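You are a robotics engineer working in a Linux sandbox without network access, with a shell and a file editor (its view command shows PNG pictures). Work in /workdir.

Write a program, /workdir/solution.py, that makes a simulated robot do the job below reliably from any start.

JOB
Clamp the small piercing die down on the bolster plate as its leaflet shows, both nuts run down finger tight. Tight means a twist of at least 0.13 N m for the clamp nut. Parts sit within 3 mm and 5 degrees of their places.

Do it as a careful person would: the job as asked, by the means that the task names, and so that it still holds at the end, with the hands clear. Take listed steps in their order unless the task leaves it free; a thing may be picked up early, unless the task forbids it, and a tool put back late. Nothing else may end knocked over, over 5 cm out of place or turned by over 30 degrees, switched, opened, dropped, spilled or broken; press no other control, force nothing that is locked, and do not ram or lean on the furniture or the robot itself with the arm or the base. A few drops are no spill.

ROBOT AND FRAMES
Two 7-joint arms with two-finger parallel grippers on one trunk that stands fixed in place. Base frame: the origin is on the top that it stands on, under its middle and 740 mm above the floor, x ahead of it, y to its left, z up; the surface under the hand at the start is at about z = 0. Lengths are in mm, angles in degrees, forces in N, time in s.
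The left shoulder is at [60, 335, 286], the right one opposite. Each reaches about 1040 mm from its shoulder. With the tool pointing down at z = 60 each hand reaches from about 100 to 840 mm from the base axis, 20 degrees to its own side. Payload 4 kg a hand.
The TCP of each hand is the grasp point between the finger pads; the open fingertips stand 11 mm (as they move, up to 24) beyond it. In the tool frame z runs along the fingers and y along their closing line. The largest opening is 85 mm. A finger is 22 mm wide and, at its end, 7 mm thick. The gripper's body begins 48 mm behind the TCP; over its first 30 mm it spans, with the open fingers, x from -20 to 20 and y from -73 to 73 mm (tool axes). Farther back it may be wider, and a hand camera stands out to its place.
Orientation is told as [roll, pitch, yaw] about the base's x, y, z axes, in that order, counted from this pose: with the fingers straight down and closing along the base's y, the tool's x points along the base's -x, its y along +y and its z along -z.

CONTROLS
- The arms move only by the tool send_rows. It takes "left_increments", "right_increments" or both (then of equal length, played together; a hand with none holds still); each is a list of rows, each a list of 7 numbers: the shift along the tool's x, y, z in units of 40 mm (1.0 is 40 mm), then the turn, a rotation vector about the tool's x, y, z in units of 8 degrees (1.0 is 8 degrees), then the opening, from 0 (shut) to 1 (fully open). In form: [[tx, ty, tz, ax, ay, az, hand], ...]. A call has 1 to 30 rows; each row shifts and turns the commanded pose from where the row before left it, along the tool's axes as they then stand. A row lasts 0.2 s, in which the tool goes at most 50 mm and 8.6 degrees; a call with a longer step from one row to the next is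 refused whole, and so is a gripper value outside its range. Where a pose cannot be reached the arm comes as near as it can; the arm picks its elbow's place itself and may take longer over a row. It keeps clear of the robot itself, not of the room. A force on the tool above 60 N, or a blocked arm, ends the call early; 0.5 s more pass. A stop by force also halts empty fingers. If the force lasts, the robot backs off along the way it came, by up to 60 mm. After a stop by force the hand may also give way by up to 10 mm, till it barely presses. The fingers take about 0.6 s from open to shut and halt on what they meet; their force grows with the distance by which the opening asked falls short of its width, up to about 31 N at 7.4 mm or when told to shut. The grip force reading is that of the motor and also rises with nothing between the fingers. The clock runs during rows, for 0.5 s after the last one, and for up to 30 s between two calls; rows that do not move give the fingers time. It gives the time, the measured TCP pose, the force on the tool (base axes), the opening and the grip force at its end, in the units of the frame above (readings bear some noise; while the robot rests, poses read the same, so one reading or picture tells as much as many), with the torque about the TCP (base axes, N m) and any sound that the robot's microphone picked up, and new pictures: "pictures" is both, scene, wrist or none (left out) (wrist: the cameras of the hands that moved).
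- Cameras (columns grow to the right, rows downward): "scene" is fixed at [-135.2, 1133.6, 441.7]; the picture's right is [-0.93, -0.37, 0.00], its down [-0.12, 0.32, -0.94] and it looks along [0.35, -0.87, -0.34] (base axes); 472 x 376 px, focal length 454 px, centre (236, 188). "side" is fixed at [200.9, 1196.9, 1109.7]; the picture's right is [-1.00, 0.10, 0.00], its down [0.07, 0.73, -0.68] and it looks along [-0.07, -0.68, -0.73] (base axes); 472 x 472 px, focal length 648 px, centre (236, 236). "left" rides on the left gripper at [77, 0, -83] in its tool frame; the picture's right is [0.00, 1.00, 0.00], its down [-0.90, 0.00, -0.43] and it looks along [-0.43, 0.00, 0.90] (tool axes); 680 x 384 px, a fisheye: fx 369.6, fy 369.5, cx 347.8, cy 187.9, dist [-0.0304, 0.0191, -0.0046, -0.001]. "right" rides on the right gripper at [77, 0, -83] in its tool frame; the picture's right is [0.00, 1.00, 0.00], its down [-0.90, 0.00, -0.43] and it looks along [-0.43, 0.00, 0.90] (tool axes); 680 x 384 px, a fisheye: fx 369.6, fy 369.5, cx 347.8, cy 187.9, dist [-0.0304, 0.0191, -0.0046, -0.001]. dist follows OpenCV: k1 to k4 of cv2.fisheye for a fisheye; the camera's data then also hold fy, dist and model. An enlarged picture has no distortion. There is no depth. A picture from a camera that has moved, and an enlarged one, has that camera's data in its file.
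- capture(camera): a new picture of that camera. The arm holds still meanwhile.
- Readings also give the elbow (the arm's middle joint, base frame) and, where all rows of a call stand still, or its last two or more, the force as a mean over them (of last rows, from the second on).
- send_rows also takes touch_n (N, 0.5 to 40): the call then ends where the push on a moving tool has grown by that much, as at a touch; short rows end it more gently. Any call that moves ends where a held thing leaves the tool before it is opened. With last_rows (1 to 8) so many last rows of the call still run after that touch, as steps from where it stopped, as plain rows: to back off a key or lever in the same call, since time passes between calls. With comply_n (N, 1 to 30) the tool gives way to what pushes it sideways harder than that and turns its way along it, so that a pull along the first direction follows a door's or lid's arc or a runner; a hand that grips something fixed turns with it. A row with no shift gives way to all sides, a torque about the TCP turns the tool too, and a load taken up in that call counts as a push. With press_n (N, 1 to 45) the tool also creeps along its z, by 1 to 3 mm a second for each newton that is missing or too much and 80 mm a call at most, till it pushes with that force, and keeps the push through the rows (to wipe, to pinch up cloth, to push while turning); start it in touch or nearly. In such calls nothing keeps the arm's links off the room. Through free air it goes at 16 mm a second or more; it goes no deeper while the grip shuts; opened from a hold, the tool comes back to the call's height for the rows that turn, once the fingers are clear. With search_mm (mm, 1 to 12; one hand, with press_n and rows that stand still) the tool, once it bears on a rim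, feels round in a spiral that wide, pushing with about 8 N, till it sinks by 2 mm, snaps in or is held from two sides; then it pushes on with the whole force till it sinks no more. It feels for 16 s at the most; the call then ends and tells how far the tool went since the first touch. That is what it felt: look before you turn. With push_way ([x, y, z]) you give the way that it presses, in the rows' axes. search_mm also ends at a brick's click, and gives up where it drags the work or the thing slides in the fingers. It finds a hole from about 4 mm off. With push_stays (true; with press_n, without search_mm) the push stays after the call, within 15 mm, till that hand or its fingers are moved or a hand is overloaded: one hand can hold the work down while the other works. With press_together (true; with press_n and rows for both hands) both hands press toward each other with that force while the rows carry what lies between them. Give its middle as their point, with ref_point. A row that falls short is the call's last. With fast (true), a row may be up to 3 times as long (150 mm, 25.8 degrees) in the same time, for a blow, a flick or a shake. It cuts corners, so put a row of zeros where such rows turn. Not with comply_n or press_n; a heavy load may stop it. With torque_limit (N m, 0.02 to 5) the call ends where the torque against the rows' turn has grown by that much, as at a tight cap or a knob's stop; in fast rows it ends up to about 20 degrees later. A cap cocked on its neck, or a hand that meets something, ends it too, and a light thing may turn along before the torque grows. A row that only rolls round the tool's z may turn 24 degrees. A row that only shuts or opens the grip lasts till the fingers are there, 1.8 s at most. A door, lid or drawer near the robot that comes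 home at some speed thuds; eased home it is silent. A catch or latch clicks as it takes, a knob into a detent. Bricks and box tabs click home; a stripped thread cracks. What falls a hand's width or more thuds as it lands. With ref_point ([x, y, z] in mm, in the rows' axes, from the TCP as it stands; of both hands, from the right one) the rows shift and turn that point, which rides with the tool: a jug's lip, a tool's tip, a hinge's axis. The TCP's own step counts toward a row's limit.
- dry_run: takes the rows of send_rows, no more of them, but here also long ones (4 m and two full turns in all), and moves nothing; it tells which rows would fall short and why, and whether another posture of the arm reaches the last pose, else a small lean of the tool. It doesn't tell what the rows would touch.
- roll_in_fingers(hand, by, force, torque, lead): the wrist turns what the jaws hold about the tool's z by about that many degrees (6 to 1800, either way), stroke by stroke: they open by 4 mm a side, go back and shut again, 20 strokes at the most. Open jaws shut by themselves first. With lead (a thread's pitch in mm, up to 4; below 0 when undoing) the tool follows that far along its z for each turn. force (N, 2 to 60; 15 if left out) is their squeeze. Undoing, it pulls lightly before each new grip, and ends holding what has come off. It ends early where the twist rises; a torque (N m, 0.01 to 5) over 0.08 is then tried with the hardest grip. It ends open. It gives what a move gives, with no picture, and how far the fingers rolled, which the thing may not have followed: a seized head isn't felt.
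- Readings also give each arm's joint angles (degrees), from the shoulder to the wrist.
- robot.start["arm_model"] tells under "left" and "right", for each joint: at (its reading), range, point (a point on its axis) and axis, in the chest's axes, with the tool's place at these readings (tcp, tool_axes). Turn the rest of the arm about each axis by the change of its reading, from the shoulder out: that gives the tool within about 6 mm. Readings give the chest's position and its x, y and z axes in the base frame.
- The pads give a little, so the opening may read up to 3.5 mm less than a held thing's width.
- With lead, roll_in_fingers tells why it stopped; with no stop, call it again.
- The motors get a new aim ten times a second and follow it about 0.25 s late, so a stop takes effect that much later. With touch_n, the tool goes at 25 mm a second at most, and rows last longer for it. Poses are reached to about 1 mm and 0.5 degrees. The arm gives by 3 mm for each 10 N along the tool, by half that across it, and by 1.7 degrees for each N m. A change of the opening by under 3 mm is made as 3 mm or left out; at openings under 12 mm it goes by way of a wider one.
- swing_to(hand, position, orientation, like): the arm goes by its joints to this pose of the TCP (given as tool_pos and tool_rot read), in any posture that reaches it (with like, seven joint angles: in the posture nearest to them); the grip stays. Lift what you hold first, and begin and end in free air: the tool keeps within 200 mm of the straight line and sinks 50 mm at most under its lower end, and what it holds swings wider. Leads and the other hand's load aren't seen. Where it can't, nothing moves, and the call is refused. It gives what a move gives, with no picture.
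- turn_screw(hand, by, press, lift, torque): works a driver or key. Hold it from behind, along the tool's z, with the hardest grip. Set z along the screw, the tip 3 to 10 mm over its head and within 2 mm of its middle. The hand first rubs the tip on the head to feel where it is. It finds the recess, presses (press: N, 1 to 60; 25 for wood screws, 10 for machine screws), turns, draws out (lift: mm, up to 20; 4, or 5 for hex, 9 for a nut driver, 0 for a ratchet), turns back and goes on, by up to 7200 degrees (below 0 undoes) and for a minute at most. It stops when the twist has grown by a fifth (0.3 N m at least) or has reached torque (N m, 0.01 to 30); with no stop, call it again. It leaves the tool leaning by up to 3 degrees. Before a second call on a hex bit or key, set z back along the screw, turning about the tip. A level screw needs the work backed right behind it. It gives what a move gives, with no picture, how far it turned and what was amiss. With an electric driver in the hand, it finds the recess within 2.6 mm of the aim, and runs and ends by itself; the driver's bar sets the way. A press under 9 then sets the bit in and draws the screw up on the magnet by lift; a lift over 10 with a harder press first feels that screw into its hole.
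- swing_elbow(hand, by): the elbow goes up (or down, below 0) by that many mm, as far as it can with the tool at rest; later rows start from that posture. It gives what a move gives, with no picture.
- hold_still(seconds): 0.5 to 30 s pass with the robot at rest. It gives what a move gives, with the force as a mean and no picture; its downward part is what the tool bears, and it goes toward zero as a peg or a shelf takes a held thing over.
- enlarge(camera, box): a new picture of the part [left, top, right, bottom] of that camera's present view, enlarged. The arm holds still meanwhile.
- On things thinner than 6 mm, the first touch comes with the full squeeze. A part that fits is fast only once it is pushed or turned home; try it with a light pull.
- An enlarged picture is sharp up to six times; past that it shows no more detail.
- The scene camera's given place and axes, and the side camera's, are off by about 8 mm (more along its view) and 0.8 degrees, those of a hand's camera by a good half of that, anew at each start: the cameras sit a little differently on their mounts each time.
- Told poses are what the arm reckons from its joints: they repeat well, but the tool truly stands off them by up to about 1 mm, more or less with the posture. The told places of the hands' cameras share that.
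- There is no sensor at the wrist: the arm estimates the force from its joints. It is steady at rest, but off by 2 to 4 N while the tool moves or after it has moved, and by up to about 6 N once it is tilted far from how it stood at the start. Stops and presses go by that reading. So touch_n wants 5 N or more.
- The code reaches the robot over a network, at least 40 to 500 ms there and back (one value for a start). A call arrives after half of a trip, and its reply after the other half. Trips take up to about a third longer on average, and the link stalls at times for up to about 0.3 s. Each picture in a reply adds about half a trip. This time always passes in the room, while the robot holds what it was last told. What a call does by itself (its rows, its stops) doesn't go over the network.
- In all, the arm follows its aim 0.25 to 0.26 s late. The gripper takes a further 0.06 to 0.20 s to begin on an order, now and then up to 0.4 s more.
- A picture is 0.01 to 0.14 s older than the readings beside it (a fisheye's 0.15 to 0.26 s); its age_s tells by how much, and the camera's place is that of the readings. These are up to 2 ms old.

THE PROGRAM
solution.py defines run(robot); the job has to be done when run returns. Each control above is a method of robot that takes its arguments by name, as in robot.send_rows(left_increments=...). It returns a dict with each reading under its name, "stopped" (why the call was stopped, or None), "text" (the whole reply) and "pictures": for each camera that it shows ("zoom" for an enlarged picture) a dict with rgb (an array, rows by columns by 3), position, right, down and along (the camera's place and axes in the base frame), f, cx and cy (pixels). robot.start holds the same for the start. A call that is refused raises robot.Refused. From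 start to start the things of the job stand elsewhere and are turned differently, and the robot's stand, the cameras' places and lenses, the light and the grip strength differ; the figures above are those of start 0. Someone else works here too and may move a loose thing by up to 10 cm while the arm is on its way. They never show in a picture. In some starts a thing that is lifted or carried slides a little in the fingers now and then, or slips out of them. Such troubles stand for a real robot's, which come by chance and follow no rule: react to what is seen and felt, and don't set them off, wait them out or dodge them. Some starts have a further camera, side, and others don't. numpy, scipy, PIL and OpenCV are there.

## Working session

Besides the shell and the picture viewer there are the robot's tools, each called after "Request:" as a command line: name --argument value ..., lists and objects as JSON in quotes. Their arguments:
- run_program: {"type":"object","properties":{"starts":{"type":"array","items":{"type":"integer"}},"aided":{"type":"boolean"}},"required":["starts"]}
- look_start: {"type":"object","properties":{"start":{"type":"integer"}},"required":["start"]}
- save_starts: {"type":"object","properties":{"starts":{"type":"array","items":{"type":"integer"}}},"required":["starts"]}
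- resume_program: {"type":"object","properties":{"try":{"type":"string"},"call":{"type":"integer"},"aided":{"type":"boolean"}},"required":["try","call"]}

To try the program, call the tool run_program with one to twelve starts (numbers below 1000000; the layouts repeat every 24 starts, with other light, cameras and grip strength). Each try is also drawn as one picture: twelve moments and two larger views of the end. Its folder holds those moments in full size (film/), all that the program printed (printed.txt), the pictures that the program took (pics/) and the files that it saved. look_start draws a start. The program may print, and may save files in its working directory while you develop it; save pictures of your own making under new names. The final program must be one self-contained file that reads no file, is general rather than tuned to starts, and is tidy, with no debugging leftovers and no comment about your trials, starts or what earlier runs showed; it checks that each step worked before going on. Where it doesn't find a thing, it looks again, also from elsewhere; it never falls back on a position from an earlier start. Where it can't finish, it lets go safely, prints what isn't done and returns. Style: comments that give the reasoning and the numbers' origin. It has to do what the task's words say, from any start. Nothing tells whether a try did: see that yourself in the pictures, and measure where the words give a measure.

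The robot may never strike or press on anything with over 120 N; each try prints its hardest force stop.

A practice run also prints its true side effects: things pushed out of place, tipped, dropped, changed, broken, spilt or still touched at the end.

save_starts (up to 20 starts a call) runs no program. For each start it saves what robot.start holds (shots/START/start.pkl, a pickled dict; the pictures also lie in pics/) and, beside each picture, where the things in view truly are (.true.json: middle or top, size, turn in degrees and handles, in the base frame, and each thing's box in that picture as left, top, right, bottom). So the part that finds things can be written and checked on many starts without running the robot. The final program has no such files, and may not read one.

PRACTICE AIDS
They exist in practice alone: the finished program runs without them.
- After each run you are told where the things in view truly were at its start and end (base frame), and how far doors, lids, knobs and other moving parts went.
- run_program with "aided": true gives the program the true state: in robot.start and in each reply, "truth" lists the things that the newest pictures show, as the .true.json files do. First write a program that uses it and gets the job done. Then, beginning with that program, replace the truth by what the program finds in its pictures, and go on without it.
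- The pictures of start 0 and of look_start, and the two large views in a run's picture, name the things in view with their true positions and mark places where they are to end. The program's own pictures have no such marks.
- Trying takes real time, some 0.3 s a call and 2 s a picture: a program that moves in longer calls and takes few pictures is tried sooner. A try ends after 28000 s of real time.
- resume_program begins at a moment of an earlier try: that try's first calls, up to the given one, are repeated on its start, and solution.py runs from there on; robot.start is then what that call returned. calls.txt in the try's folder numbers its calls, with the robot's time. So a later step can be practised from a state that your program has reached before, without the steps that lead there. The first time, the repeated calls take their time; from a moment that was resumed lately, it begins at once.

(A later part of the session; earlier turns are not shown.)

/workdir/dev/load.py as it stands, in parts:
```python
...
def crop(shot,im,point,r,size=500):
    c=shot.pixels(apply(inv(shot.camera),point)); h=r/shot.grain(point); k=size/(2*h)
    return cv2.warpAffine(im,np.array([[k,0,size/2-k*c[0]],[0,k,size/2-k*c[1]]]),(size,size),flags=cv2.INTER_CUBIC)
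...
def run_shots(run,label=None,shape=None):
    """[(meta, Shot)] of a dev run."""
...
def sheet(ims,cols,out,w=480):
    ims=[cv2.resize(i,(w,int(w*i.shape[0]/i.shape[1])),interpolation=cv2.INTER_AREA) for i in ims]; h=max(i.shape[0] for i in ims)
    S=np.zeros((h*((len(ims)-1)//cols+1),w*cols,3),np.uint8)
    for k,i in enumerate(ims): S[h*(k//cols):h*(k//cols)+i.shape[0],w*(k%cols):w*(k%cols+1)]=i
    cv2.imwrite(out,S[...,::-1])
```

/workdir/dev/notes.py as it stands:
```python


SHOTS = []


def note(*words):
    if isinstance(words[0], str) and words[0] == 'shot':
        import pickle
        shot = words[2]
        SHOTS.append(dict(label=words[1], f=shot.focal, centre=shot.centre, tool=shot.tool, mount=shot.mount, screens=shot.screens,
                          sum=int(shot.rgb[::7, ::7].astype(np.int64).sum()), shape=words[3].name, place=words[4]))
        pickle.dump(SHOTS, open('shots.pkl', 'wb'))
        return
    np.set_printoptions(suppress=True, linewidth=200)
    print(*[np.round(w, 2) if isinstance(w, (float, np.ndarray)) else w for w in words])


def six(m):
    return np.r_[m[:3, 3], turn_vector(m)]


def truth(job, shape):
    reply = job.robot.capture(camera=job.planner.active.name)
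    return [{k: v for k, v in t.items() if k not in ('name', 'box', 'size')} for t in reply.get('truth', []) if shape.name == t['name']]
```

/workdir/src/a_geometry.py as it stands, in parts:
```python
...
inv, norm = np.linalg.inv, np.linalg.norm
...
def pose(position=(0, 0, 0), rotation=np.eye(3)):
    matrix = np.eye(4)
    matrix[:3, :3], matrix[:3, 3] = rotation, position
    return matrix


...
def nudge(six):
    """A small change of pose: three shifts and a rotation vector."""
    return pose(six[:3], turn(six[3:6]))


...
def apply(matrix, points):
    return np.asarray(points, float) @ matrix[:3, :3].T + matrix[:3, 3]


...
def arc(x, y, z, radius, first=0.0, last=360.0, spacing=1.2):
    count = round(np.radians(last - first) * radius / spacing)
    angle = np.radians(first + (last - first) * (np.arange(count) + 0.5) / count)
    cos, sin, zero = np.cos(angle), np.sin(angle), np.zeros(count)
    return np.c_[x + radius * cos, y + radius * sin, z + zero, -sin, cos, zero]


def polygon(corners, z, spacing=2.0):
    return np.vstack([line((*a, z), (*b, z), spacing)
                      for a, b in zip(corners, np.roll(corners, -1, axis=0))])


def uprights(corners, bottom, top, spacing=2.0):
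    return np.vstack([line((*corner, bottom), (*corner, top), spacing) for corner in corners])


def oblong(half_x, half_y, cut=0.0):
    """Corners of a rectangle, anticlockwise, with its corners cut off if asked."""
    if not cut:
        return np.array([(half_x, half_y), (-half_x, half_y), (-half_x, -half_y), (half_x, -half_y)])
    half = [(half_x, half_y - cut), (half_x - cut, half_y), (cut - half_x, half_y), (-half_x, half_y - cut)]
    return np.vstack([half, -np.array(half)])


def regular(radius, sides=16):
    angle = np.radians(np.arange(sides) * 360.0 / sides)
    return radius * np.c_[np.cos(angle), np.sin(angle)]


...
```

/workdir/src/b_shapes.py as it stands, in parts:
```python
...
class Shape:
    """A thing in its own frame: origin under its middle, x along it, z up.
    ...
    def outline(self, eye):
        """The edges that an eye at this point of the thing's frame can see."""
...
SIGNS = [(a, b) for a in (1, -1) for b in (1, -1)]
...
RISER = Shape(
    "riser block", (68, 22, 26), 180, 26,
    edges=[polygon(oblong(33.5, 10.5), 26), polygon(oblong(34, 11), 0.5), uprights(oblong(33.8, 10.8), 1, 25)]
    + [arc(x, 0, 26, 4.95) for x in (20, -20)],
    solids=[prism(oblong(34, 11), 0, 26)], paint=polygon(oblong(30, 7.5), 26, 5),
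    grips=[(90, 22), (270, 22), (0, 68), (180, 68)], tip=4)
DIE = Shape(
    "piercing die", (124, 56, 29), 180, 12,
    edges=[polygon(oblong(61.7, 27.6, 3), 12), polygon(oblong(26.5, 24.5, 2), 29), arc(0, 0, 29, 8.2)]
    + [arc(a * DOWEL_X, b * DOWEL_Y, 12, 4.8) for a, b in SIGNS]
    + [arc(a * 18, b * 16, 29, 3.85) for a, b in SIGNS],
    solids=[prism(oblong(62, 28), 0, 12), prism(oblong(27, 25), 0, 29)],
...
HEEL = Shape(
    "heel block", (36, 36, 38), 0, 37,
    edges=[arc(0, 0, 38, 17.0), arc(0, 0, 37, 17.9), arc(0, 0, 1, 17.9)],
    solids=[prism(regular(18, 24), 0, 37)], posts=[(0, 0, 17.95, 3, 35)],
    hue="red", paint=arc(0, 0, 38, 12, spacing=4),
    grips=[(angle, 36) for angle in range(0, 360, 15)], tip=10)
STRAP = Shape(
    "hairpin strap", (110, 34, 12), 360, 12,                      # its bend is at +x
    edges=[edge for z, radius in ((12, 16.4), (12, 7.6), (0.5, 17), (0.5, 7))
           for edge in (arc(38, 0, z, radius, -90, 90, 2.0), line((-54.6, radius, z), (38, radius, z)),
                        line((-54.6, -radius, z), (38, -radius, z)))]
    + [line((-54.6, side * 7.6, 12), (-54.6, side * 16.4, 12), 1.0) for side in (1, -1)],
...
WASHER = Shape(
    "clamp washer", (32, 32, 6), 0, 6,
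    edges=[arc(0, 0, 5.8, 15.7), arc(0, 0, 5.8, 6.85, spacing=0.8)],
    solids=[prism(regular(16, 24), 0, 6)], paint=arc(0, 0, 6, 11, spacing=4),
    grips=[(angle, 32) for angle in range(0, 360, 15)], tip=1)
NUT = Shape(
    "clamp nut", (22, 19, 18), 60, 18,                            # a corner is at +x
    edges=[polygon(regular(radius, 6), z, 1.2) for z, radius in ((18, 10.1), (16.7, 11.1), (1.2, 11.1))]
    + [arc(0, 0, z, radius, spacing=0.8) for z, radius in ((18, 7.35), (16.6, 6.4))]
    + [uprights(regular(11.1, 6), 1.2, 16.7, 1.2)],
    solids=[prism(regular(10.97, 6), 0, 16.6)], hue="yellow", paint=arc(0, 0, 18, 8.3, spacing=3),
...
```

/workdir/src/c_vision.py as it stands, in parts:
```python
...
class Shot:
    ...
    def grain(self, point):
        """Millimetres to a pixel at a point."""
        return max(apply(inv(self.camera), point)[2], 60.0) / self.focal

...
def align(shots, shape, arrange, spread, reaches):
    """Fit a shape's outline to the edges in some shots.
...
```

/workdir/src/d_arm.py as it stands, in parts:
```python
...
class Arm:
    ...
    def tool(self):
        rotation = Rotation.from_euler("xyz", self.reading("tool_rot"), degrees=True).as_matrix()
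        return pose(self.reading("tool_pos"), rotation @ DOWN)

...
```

View /workdir/v1.png

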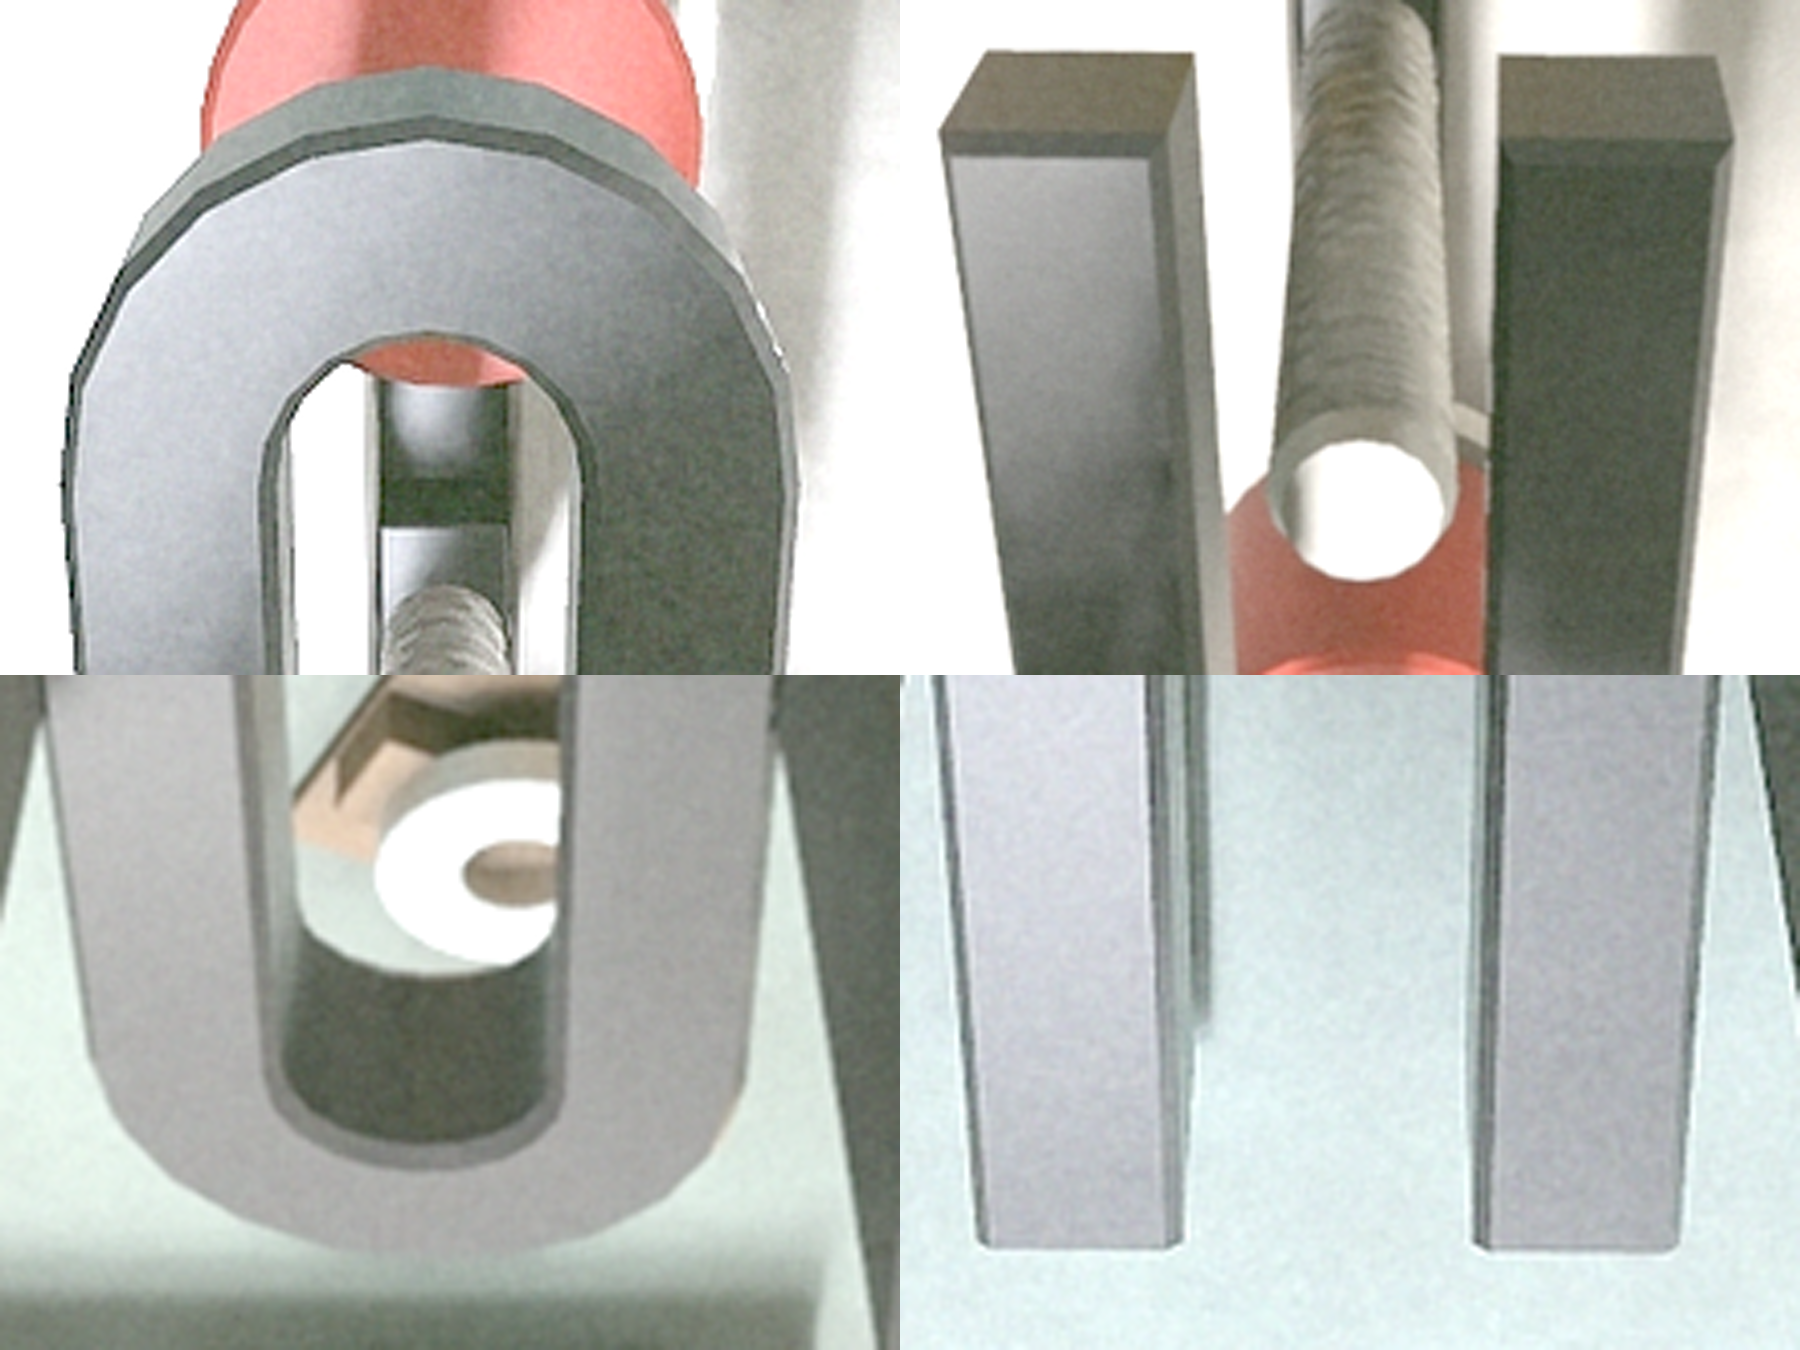

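```bash
cd /workdir && cat > dev/t16.py <<'EOF'
exec(open('dev/load.py').read())
def hairpin(inset):
    outer,inner=(regular(r)[np.r_[12:16,0:5]]+(38,0) for r in (17-inset,7+inset))
    end=inset-55
    return np.vstack([[(end,inset-17)],outer,[(end,17-inset),(end,7+inset)],inner[::-1],[(end,-7-inset)]])
def mk(zb): return Shape("hairpin strap", (110, 34, 12), 360, 12,[polygon(hairpin(i),z) for i,z in ((0.8,12),(0,11.2),(0,zb))],STRAP.solids,STRAP.paint)
def fit(shot,shape,place,reaches):
    held=inv(shot.tool)@place; pivot=pose(apply(held,shape.middle))
    x,share=align([shot],shape,lambda x,shot:(shot.tool@pivot@nudge(x)@inv(pivot)@held,shot.camera),(1.5,0.6,2,0.3,2,0.3),reaches)
    return shot.tool@pivot@nudge(x)@inv(pivot)@held,share
for run in ('025_start3','025_start2','025_start16'):
    S=run_shots(run,('hold','held'),'strap'); prev=None; n=0
    for m,s in S:
        if m['label']=='held': n=0; z0=(inv(s.tool)@m['place'])
        n+=1
        if n>2: continue
        g=s.tool@z0; o=[]
        for sh,re in ((STRAP,(2.5,1.8,1.2,.8)),(mk(.8),(2.5,1.8,1.2,.8)),(mk(.8),(2.5,1.8,1.2,.8,.4,.4)),(mk(0),(2.5,1.8,1.2,.8,.4,.4))):
            p,share=fit(s,sh,g,re); d=six(inv(g)@p); o.append(f"{share:.2f} x{d[0]:5.1f} z{d[2]:5.1f} p{d[4]:5.1f}")
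        print(run,m['label'],' | '.join(o))
EOF
python3 dev/t16.py
```

```text
025_start3 held 0.89 x  0.6 z  1.0 p -1.7 | 0.78 x  0.1 z -0.5 p  0.0 | 0.88 x  0.1 z -0.5 p  0.0 | 0.88 x  0.0 z -0.5 p  0.0
025_start3 hold 0.84 x  0.3 z  1.5 p -0.4 | 0.77 x  0.1 z -0.5 p -0.0 | 0.88 x  0.1 z -0.6 p -0.0 | 0.88 x  0.1 z -0.5 p  0.0
025_start3 held 0.62 x  0.1 z -0.5 p -0.4 | 0.68 x  0.3 z -0.5 p  0.1 | 0.75 x  0.3 z -0.5 p  0.1 | 0.74 x  0.3 z -0.5 p  0.1
025_start3 hold 0.84 x  0.6 z  1.4 p -0.6 | 0.77 x  0.3 z -0.5 p  0.1 | 0.89 x  0.3 z -0.6 p  0.1 | 0.88 x  0.3 z -0.6 p  0.1
025_start3 held 0.65 x  0.6 z -0.4 p -0.8 | 0.68 x  0.8 z -0.4 p -0.2 | 0.74 x  0.8 z -0.4 p -0.2 | 0.73 x  0.8 z -0.4 p -0.2
025_start3 hold 0.81 x  0.9 z  1.6 p -0.5 | 0.76 x  0.8 z -0.4 p -0.2 | 0.89 x  0.8 z -0.5 p -0.2 | 0.88 x  0.7 z -0.5 p -0.2
025_start3 held 0.65 x  0.8 z -0.5 p -0.4 | 0.70 x  1.0 z -0.4 p  0.2 | 0.74 x  1.0 z -0.5 p  0.2 | 0.75 x  1.0 z -0.4 p  0.2
025_start3 held 0.74 x  0.2 z -0.5 p -0.9 | 0.70 x  0.4 z -0.5 p -0.2 | 0.78 x  0.4 z -0.5 p -0.2 | 0.77 x  0.4 z -0.5 p -0.2
025_start3 hold 0.81 x  0.4 z  1.4 p -0.3 | 0.74 x  0.4 z -0.5 p -0.2 | 0.87 x  0.3 z -0.6 p -0.2 | 0.87 x  0.3 z -0.6 p -0.2
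025_start3 held 0.82 x -0.0 z -0.5 p -0.8 | 0.78 x  0.1 z -0.6 p -0.1 | 0.89 x  0.1 z -0.7 p -0.1 | 0.89 x  0.0 z -0.7 p -0.1
025_start3 hold 0.83 x  0.3 z  1.4 p -0.4 | 0.77 x  0.1 z -0.6 p -0.2 | 0.90 x  0.1 z -0.7 p -0.1 | 0.89 x  0.0 z -0.7 p -0.1
025_start3 held 0.82 x  0.1 z  0.8 p  1.5 | 0.77 x  0.6 z -0.4 p  0.1 | 0.85 x  0.7 z -0.4 p  0.1 | 0.85 x  0.7 z -0.4 p  0.1
025_start3 hold 0.96 x -0.9 z  1.2 p  1.1 | 0.79 x  0.7 z -0.5 p  0.0 | 0.92 x  0.7 z -0.5 p  0.0 | 0.91 x  0.7 z -0.5 p  0.0
025_start2 held 0.72 x  0.2 z  1.5 p -1.6 | 0.72 x -0.3 z  0.2 p -0.0 | 0.74 x -0.3 z  0.2 p  0.0 | 0.74 x -0.4 z  0.1 p  0.0
025_start2 hold 0.83 x  0.2 z  1.7 p -1.6 | 0.76 x -0.3 z  0.3 p -0.0 | 0.84 x -0.4 z  0.1 p  0.1 | 0.84 x -0.4 z  0.1 p  0.1
025_start2 held 0.49 x -0.8 z -1.5 p -0.7 | 0.46 x -0.9 z -0.9 p  0.1 | 0.49 x -0.9 z -0.8 p  0.2 | 0.49 x -0.8 z -0.9 p  0.2
025_start2 held 0.51 x -0.1 z -1.3 p  0.1 | 0.55 x -0.7 z -0.5 p  0.5 | 0.58 x -0.7 z -0.5 p  0.5 | 0.57 x -0.6 z -0.5 p  0.4
025_start2 hold 0.86 x -0.8 z -0.4 p  0.6 | 0.79 x  0.1 z -1.7 p -0.5 | 0.85 x  0.1 z -1.8 p -0.5 | 0.84 x  0.4 z -1.9 p -0.5
025_start2 held 0.78 x  0.2 z -1.2 p -1.1 | 0.78 x -0.1 z -2.3 p  0.3 | 0.86 x -0.1 z -2.3 p  0.3 | 0.85 x -0.1 z -2.4 p  0.3
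025_start2 hold 0.79 x -0.0 z -1.6 p -0.8 | 0.74 x -0.0 z -2.2 p  0.2 | 0.82 x -0.1 z -2.3 p  0.3 | 0.80 x -0.1 z -2.3 p  0.3
025_start16 held 0.68 x  0.4 z  0.9 p -0.8 | 0.70 x  0.5 z  0.6 p  0.1 | 0.76 x  0.4 z  0.6 p  0.1 | 0.76 x  0.4 z  0.6 p  0.1
025_start16 hold 0.77 x  0.4 z  1.0 p -0.8 | 0.70 x  0.5 z  0.7 p  0.1 | 0.79 x  0.5 z  0.6 p  0.1 | 0.79 x  0.4 z  0.6 p  0.1
025_start16 held 0.91 x -1.3 z  1.6 p  1.5 | 0.84 x -0.9 z  0.4 p  0.1 | 0.93 x -0.9 z  0.3 p  0.1 | 0.93 x -0.9 z  0.3 p  0.1
025_start16 hold 0.93 x -1.4 z  1.7 p  1.6 | 0.76 x -0.8 z  0.3 p  0.0 | 0.84 x -0.8 z  0.3 p -0.0 | 0.83 x -0.8 z  0.3 p  0.0
```

```bash
cd /workdir && cat > dev/t17.py <<'EOF'
exec(open('dev/load.py').read())
ims=[]
for name,r in (('riser',42),('die',45),('heel',28),('washer',20),('nut',16)):
    S=run_shots('025_start16',('hold',),name)
    m,s=S[0]; print(m['file'],s.grain(apply(m['place'],m['shape'].middle)))
    im=(np.clip(s.rgb/255*1.3,0,1)**0.7*255).astype(np.uint8)
    ims.append(crop(s,im,apply(m['place'],m['shape'].middle),r,660))
S=run_shots('025_start16',('hold',),'riser'); m,s=S[1]; ims.append(crop(s,(np.clip(s.rgb/255*1.3,0,1)**0.7*255).astype(np.uint8),apply(m['place'],m['shape'].middle),42,660))
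sheet(ims,3,'v1.png',660)
EOF
python3 dev/t17.py
```

```text
/workdir/runs/025_start16/pics/068_zoom.png 0.15574330258363603
/workdir/runs/025_start16/pics/137_zoom.png 0.2642637793865943
/workdir/runs/025_start16/pics/168_zoom.png 0.1347968561710766
/workdir/runs/025_start16/pics/351_zoom.png 0.10252897091145402
/workdir/runs/025_start16/pics/411_zoom.png 0.08309490141043022
```

View /workdir/v1.png

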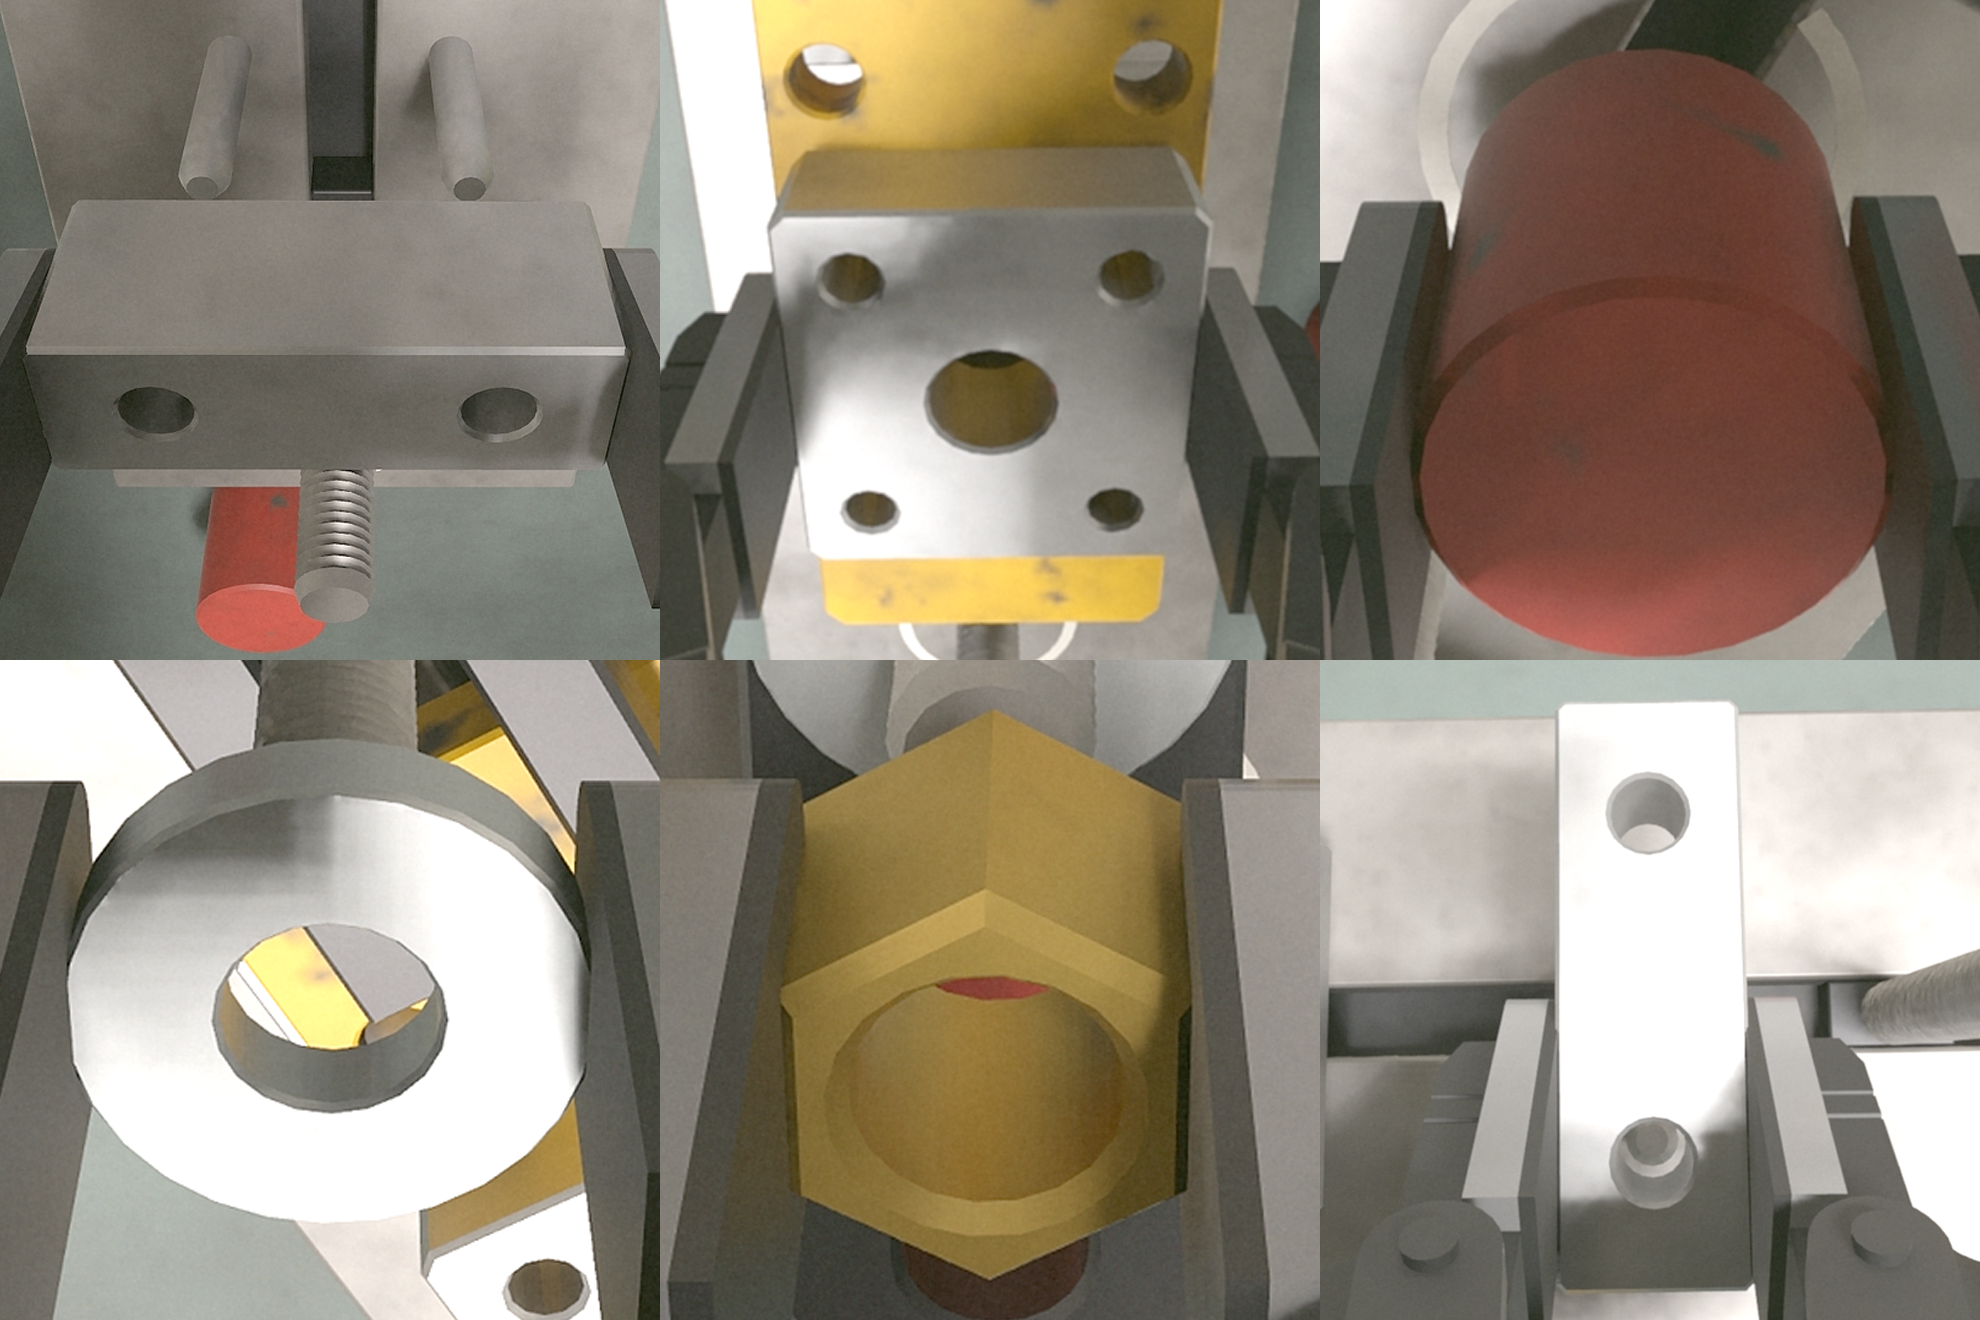

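```bash
cd /workdir && cat > dev/t18.py <<'EOF'
exec(open('dev/load.py').read())
def wall(outline,bottom,top,c,sp=2.0): return [polygon(outline(i),z,sp) for i,z in ((c,top),(0,top-c),(0,bottom+c))]
def rim(x,y,r,top,c,sp=1.2): return [arc(x,y,top,r+c,spacing=sp),arc(x,y,top-abs(c),r,spacing=sp)]
def like(S,edges): return Shape(S.name,S.size,S.period,S.level,edges,S.solids,S.paint,posts=S.posts)
def riser(c=.6,r=4.4): return like(RISER,wall(lambda i:oblong(34-i,11-i),0,26,c)+[uprights(oblong(34,11),1,25)]+rim(20,0,r,26,c)+rim(-20,0,r,26,c))
def die(c=.6,r=4.4,r2=7.6,r3=3.3,cut=3,cut2=2): return like(DIE,wall(lambda i:oblong(62-i,28-i,cut-.6*i),0,12,c)+wall(lambda i:oblong(27-i,25-i,cut2-.6*i),12-c,29,c)+rim(0,0,r2,29,c)+[e for a,b in SIGNS for e in rim(a*36,b*20,r,12,c)+rim(a*18,b*16,r3,29,c)])
def heel(c=1.0,R=17.95): return like(HEEL,rim(0,0,R,38,-c)+[arc(0,0,c,R)])
def washer(c=.4,r=6.5,R=15.95): return like(WASHER,rim(0,0,R,6,-c)+rim(0,0,r,6,c,.8)+[arc(0,0,c,R)])
def nut(c=1.2,r=6.2,R=10.97): return like(NUT,wall(lambda i:regular(R-i/.866,6),0,18,c,1.2)+rim(0,0,r,18,c,.8)+[uprights(regular(R,6),c,18-c,1.2)])
def fit(shot,shape,place,reaches):
    held=inv(shot.tool)@place; pivot=pose(apply(held,shape.middle))
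    x,share=align([shot],shape,lambda x,shot:(shot.tool@pivot@nudge(x)@inv(pivot)@held,shot.camera),(1.5,0.6,2,0.3,2,0.3),reaches)
    return x,share
def data(name):
    D=[]
    for run in ('025_start3','025_start2','025_start16','025_start5','025_start12','025_start14'):
        n=9
        for m,s in run_shots(run,('hold','held'),name):
            if m['label']=='held': n=0; z0=(inv(s.tool)@m['place'])
            n+=1
            if n<=2: D.append((m['label'],s,s.tool@z0))
    return D
def score(D,sh,re=(2.5,1.8,1.2,.8,.4)):
    R=[fit(s,sh,g,re) for _,s,g in D]; X=np.array([r[0] for r in R]); sh=np.array([r[1] for r in R])
    dd=np.array([X[i+1]-X[i] for i in range(len(D)-1) if D[i][0]=='held' and D[i+1][0]=='hold'])
    return f"share {sh.mean():.3f} min {sh.min():.2f} med x,z,p {np.median(X,0)[[0,2,4]]} mad {np.median(abs(X-np.median(X,0)),0)[[0,2,4]]} change {np.median(abs(dd),0)[[0,2,4]]}"
if __name__=='__main__':
  for name in sys.argv[1:]:
    f,old,opts={'riser':(riser,RISER,dict(c=(.4,.5,.6,.8),r=(4.2,4.3,4.5,4.6))),'die':(die,DIE,dict(c=(.4,.5,.6,.8),r=(4.2,4.3,4.5),r2=(7.4,7.5,7.8,8),r3=(3.1,3.2,3.4,3.5),cut=(2,4),cut2=(1.5,2.5,3))),
      'heel':(heel,HEEL,dict(c=(.8,1,1.2),R=(17.85,18.05))),'washer':(washer,WASHER,dict(c=(.2,.3,.4,.5),r=(6.4,6.6,6.7),R=(15.85,16.05))),'nut':(nut,NUT,dict(c=(.8,1,1.2,1.4),r=(6.1,6.3,6.4),R=(10.9,11.1)))}[name]
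    D=data(name); print(name,len(D),'old',score(D,old,(2.5,1.8,1.2,.8)),flush=True)
    for k,vs in opts.items():
        for v in vs: print('  ',k,v,score(D,f(**{k:v})),flush=True)
EOF
(python3 dev/t18.py riser heel washer > /tmp/a.txt 2>&1 & python3 dev/t18.py die nut > /tmp/b.txt 2>&1; wait); cat /tmp/a.txt /tmp/b.txt
```

```text
riser 24 old share 0.890 min 0.26 med x,z,p [ 0.04 -0.17  0.  ] mad [0.38 0.3  0.12] change [0.04 0.06 0.05]
   c 0.4 share 0.919 min 0.69 med x,z,p [-0.16  0.14 -0.23] mad [0.35 0.28 0.27] change [0.09 0.13 0.18]
   c 0.5 share 0.924 min 0.69 med x,z,p [ 0.07 -0.13 -0.19] mad [0.42 0.33 0.17] change [0.04 0.05 0.1 ]
   c 0.6 share 0.912 min 0.67 med x,z,p [ 0.23 -0.35 -0.1 ] mad [0.46 0.33 0.2 ] change [0.03 0.03 0.05]
   c 0.8 share 0.832 min 0.41 med x,z,p [ 0.47 -0.9  -0.26] mad [0.24 0.42 0.21] change [0.07 0.08 0.08]
   r 4.2 share 0.902 min 0.44 med x,z,p [ 0.33 -0.5  -0.35] mad [0.32 0.25 0.2 ] change [0.03 0.04 0.04]
   r 4.3 share 0.920 min 0.69 med x,z,p [ 0.27 -0.4  -0.17] mad [0.39 0.27 0.26] change [0.02 0.03 0.04]
   r 4.5 share 0.911 min 0.66 med x,z,p [ 0.21 -0.36 -0.13] mad [0.45 0.37 0.17] change [0.04 0.04 0.05]
   r 4.6 share 0.897 min 0.65 med x,z,p [ 0.29 -0.37 -0.13] mad [0.32 0.5  0.24] change [0.07 0.11 0.07]
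heel 22 old share 0.922 min 0.86 med x,z,p [-0.09 -0.52  0.23] mad [0.49 0.09 0.11] change [0.03 0.06 0.03]
   c 0.8 share 0.928 min 0.85 med x,z,p [-0.44 -0.09  0.13] mad [0.43 0.09 0.25] change [0.11 0.08 0.38]
   c 1 share 0.929 min 0.86 med x,z,p [-0.15 -0.49  0.17] mad [0.49 0.07 0.13] change [0.03 0.05 0.02]
   c 1.2 share 0.927 min 0.86 med x,z,p [ 0.23 -0.97 -0.04] mad [0.5  0.09 0.17] change [0.05 0.06 0.35]
   R 17.85 share 0.928 min 0.85 med x,z,p [ 0.18 -0.85  0.06] mad [0.52 0.1  0.13] change [0.03 0.05 0.02]
   R 18.05 share 0.926 min 0.78 med x,z,p [-0.41 -0.15  0.21] mad [0.4  0.09 0.14] change [0.04 0.06 0.02]
washer 15 old share 0.945 min 0.69 med x,z,p [-0.13  0.   -0.17] mad [0.44 0.29 0.52] change [0.44 0.22 1.03]
   c 0.2 share 0.973 min 0.92 med x,z,p [-0.49  0.8  -0.61] mad [0.4  0.41 0.53] change [0.03 0.19 1.06]
   c 0.3 share 0.953 min 0.91 med x,z,p [-0.22  0.42 -0.27] mad [0.34 0.32 0.25] change [0.11 0.19 0.2 ]
   c 0.4 share 0.950 min 0.90 med x,z,p [-0.06  0.03 -0.3 ] mad [0.46 0.35 0.2 ] change [0.03 0.06 0.05]
   c 0.5 share 0.945 min 0.89 med x,z,p [ 0.08 -0.21 -0.37] mad [0.46 0.38 0.21] change [0.04 0.07 0.05]
   r 6.4 share 0.949 min 0.90 med x,z,p [-0.01 -0.03 -0.31] mad [0.44 0.31 0.2 ] change [0.04 0.07 0.08]
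   r 6.6 share 0.949 min 0.89 med x,z,p [-0.12  0.12 -0.29] mad [0.42 0.35 0.19] change [0.04 0.06 0.07]
   r 6.7 share 0.946 min 0.89 med x,z,p [-0.1   0.13 -0.24] mad [0.4  0.34 0.23] change [0.06 0.1  0.05]
   R 15.85 share 0.950 min 0.89 med x,z,p [ 0.28 -0.39 -0.43] mad [0.47 0.37 0.21] change [0.05 0.09 0.04]
   R 16.05 share 0.950 min 0.90 med x,z,p [-0.35  0.43 -0.15] mad [0.4  0.34 0.21] change [0.05 0.07 0.04]
die 12 old share 0.883 min 0.77 med x,z,p [-0.22 -0.87  0.39] mad [0.21 0.22 0.11] change [0.1  0.13 0.09]
   c 0.4 share 0.889 min 0.72 med x,z,p [-0.5  -0.19 -0.01] mad [0.38 0.15 0.1 ] change [0.07 0.06 0.05]
   c 0.5 share 0.916 min 0.87 med x,z,p [-0.48 -0.36  0.04] mad [0.37 0.13 0.07] change [0.02 0.02 0.04]
   c 0.6 share 0.895 min 0.84 med x,z,p [-0.42 -0.48  0.03] mad [0.35 0.13 0.07] change [0.02 0.02 0.03]
   c 0.8 share 0.847 min 0.63 med x,z,p [-0.38 -0.62  0.  ] mad [0.36 0.16 0.12] change [0.03 0.06 0.07]
   r 4.2 share 0.890 min 0.84 med x,z,p [-0.42 -0.49  0.04] mad [0.35 0.13 0.07] change [0.02 0.02 0.03]
   r 4.3 share 0.895 min 0.84 med x,z,p [-0.42 -0.49  0.04] mad [0.35 0.13 0.07] change [0.02 0.02 0.03]
   r 4.5 share 0.892 min 0.83 med x,z,p [-0.42 -0.48  0.03] mad [0.36 0.13 0.07] change [0.02 0.02 0.03]
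   r2 7.4 share 0.891 min 0.83 med x,z,p [-0.42 -0.49  0.03] mad [0.35 0.14 0.07] change [0.02 0.02 0.04]
   r2 7.5 share 0.894 min 0.83 med x,z,p [-0.42 -0.49  0.03] mad [0.35 0.13 0.07] change [0.02 0.02 0.04]
   r2 7.8 share 0.900 min 0.85 med x,z,p [-0.43 -0.47  0.04] mad [0.36 0.12 0.07] change [0.02 0.03 0.03]
   r2 8 share 0.892 min 0.78 med x,z,p [-0.43 -0.48  0.04] mad [0.36 0.13 0.07] change [0.02 0.02 0.04]
   r3 3.1 share 0.889 min 0.83 med x,z,p [-0.42 -0.49  0.03] mad [0.35 0.14 0.07] change [0.02 0.02 0.03]
   r3 3.2 share 0.893 min 0.84 med x,z,p [-0.42 -0.49  0.03] mad [0.35 0.14 0.07] change [0.02 0.02 0.03]
   r3 3.4 share 0.898 min 0.85 med x,z,p [-0.43 -0.48  0.03] mad [0.35 0.12 0.07] change [0.02 0.02 0.03]
   r3 3.5 share 0.896 min 0.84 med x,z,p [-0.43 -0.48  0.03] mad [0.35 0.12 0.06] change [0.01 0.02 0.04]
   cut 2 share 0.888 min 0.83 med x,z,p [-0.43 -0.48  0.03] mad [0.35 0.14 0.07] change [0.02 0.02 0.03]
   cut 4 share 0.883 min 0.82 med x,z,p [-0.42 -0.49  0.02] mad [0.35 0.14 0.07] change [0.02 0.03 0.03]
   cut2 1.5 share 0.894 min 0.85 med x,z,p [-0.43 -0.48  0.04] mad [0.35 0.13 0.07] change [0.02 0.02 0.04]
   cut2 2.5 share 0.893 min 0.84 med x,z,p [-0.42 -0.48  0.03] mad [0.35 0.14 0.07] change [0.02 0.02 0.04]
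   cut2 3 share 0.881 min 0.79 med x,z,p [-0.43 -0.48  0.03] mad [0.35 0.13 0.07] change [0.02 0.02 0.03]
nut 10 old share 0.914 min 0.86 med x,z,p [-0.49  0.11  0.4 ] mad [0.14 0.1  0.08] change [0.02 0.04 0.22]
   c 0.8 share 0.879 min 0.83 med x,z,p [-0.43  0.18 -0.98] mad [0.12 0.12 0.12] change [0.11 0.11 0.16]
   c 1 share 0.930 min 0.88 med x,z,p [ 0.1  -0.61 -0.52] mad [0.08 0.08 0.12] change [0.03 0.08 0.06]
   c 1.2 share 0.928 min 0.85 med x,z,p [ 0.21 -0.85 -0.22] mad [0.16 0.14 0.08] change [0.11 0.11 0.09]
   c 1.4 share 0.785 min 0.72 med x,z,p [ 0.55 -1.49  0.42] mad [0.12 0.13 0.15] change [0.08 0.1  0.08]
   r 6.1 share 0.931 min 0.88 med x,z,p [ 0.37 -1.02 -0.33] mad [0.13 0.12 0.06] change [0.08 0.09 0.08]
   r 6.3 share 0.926 min 0.86 med x,z,p [ 0.07 -0.64 -0.18] mad [0.16 0.12 0.1 ] change [0.07 0.13 0.05]
   r 6.4 share 0.902 min 0.82 med x,z,p [-0.02 -0.42 -0.09] mad [0.13 0.12 0.03] change [0.1  0.19 0.03]
   R 10.9 share 0.929 min 0.86 med x,z,p [ 0.39 -1.08 -0.33] mad [0.15 0.12 0.09] change [0.11 0.12 0.08]
   R 11.1 share 0.926 min 0.86 med x,z,p [-0.13 -0.43 -0.04] mad [0.16 0.13 0.05] change [0.11 0.1  0.06]
```

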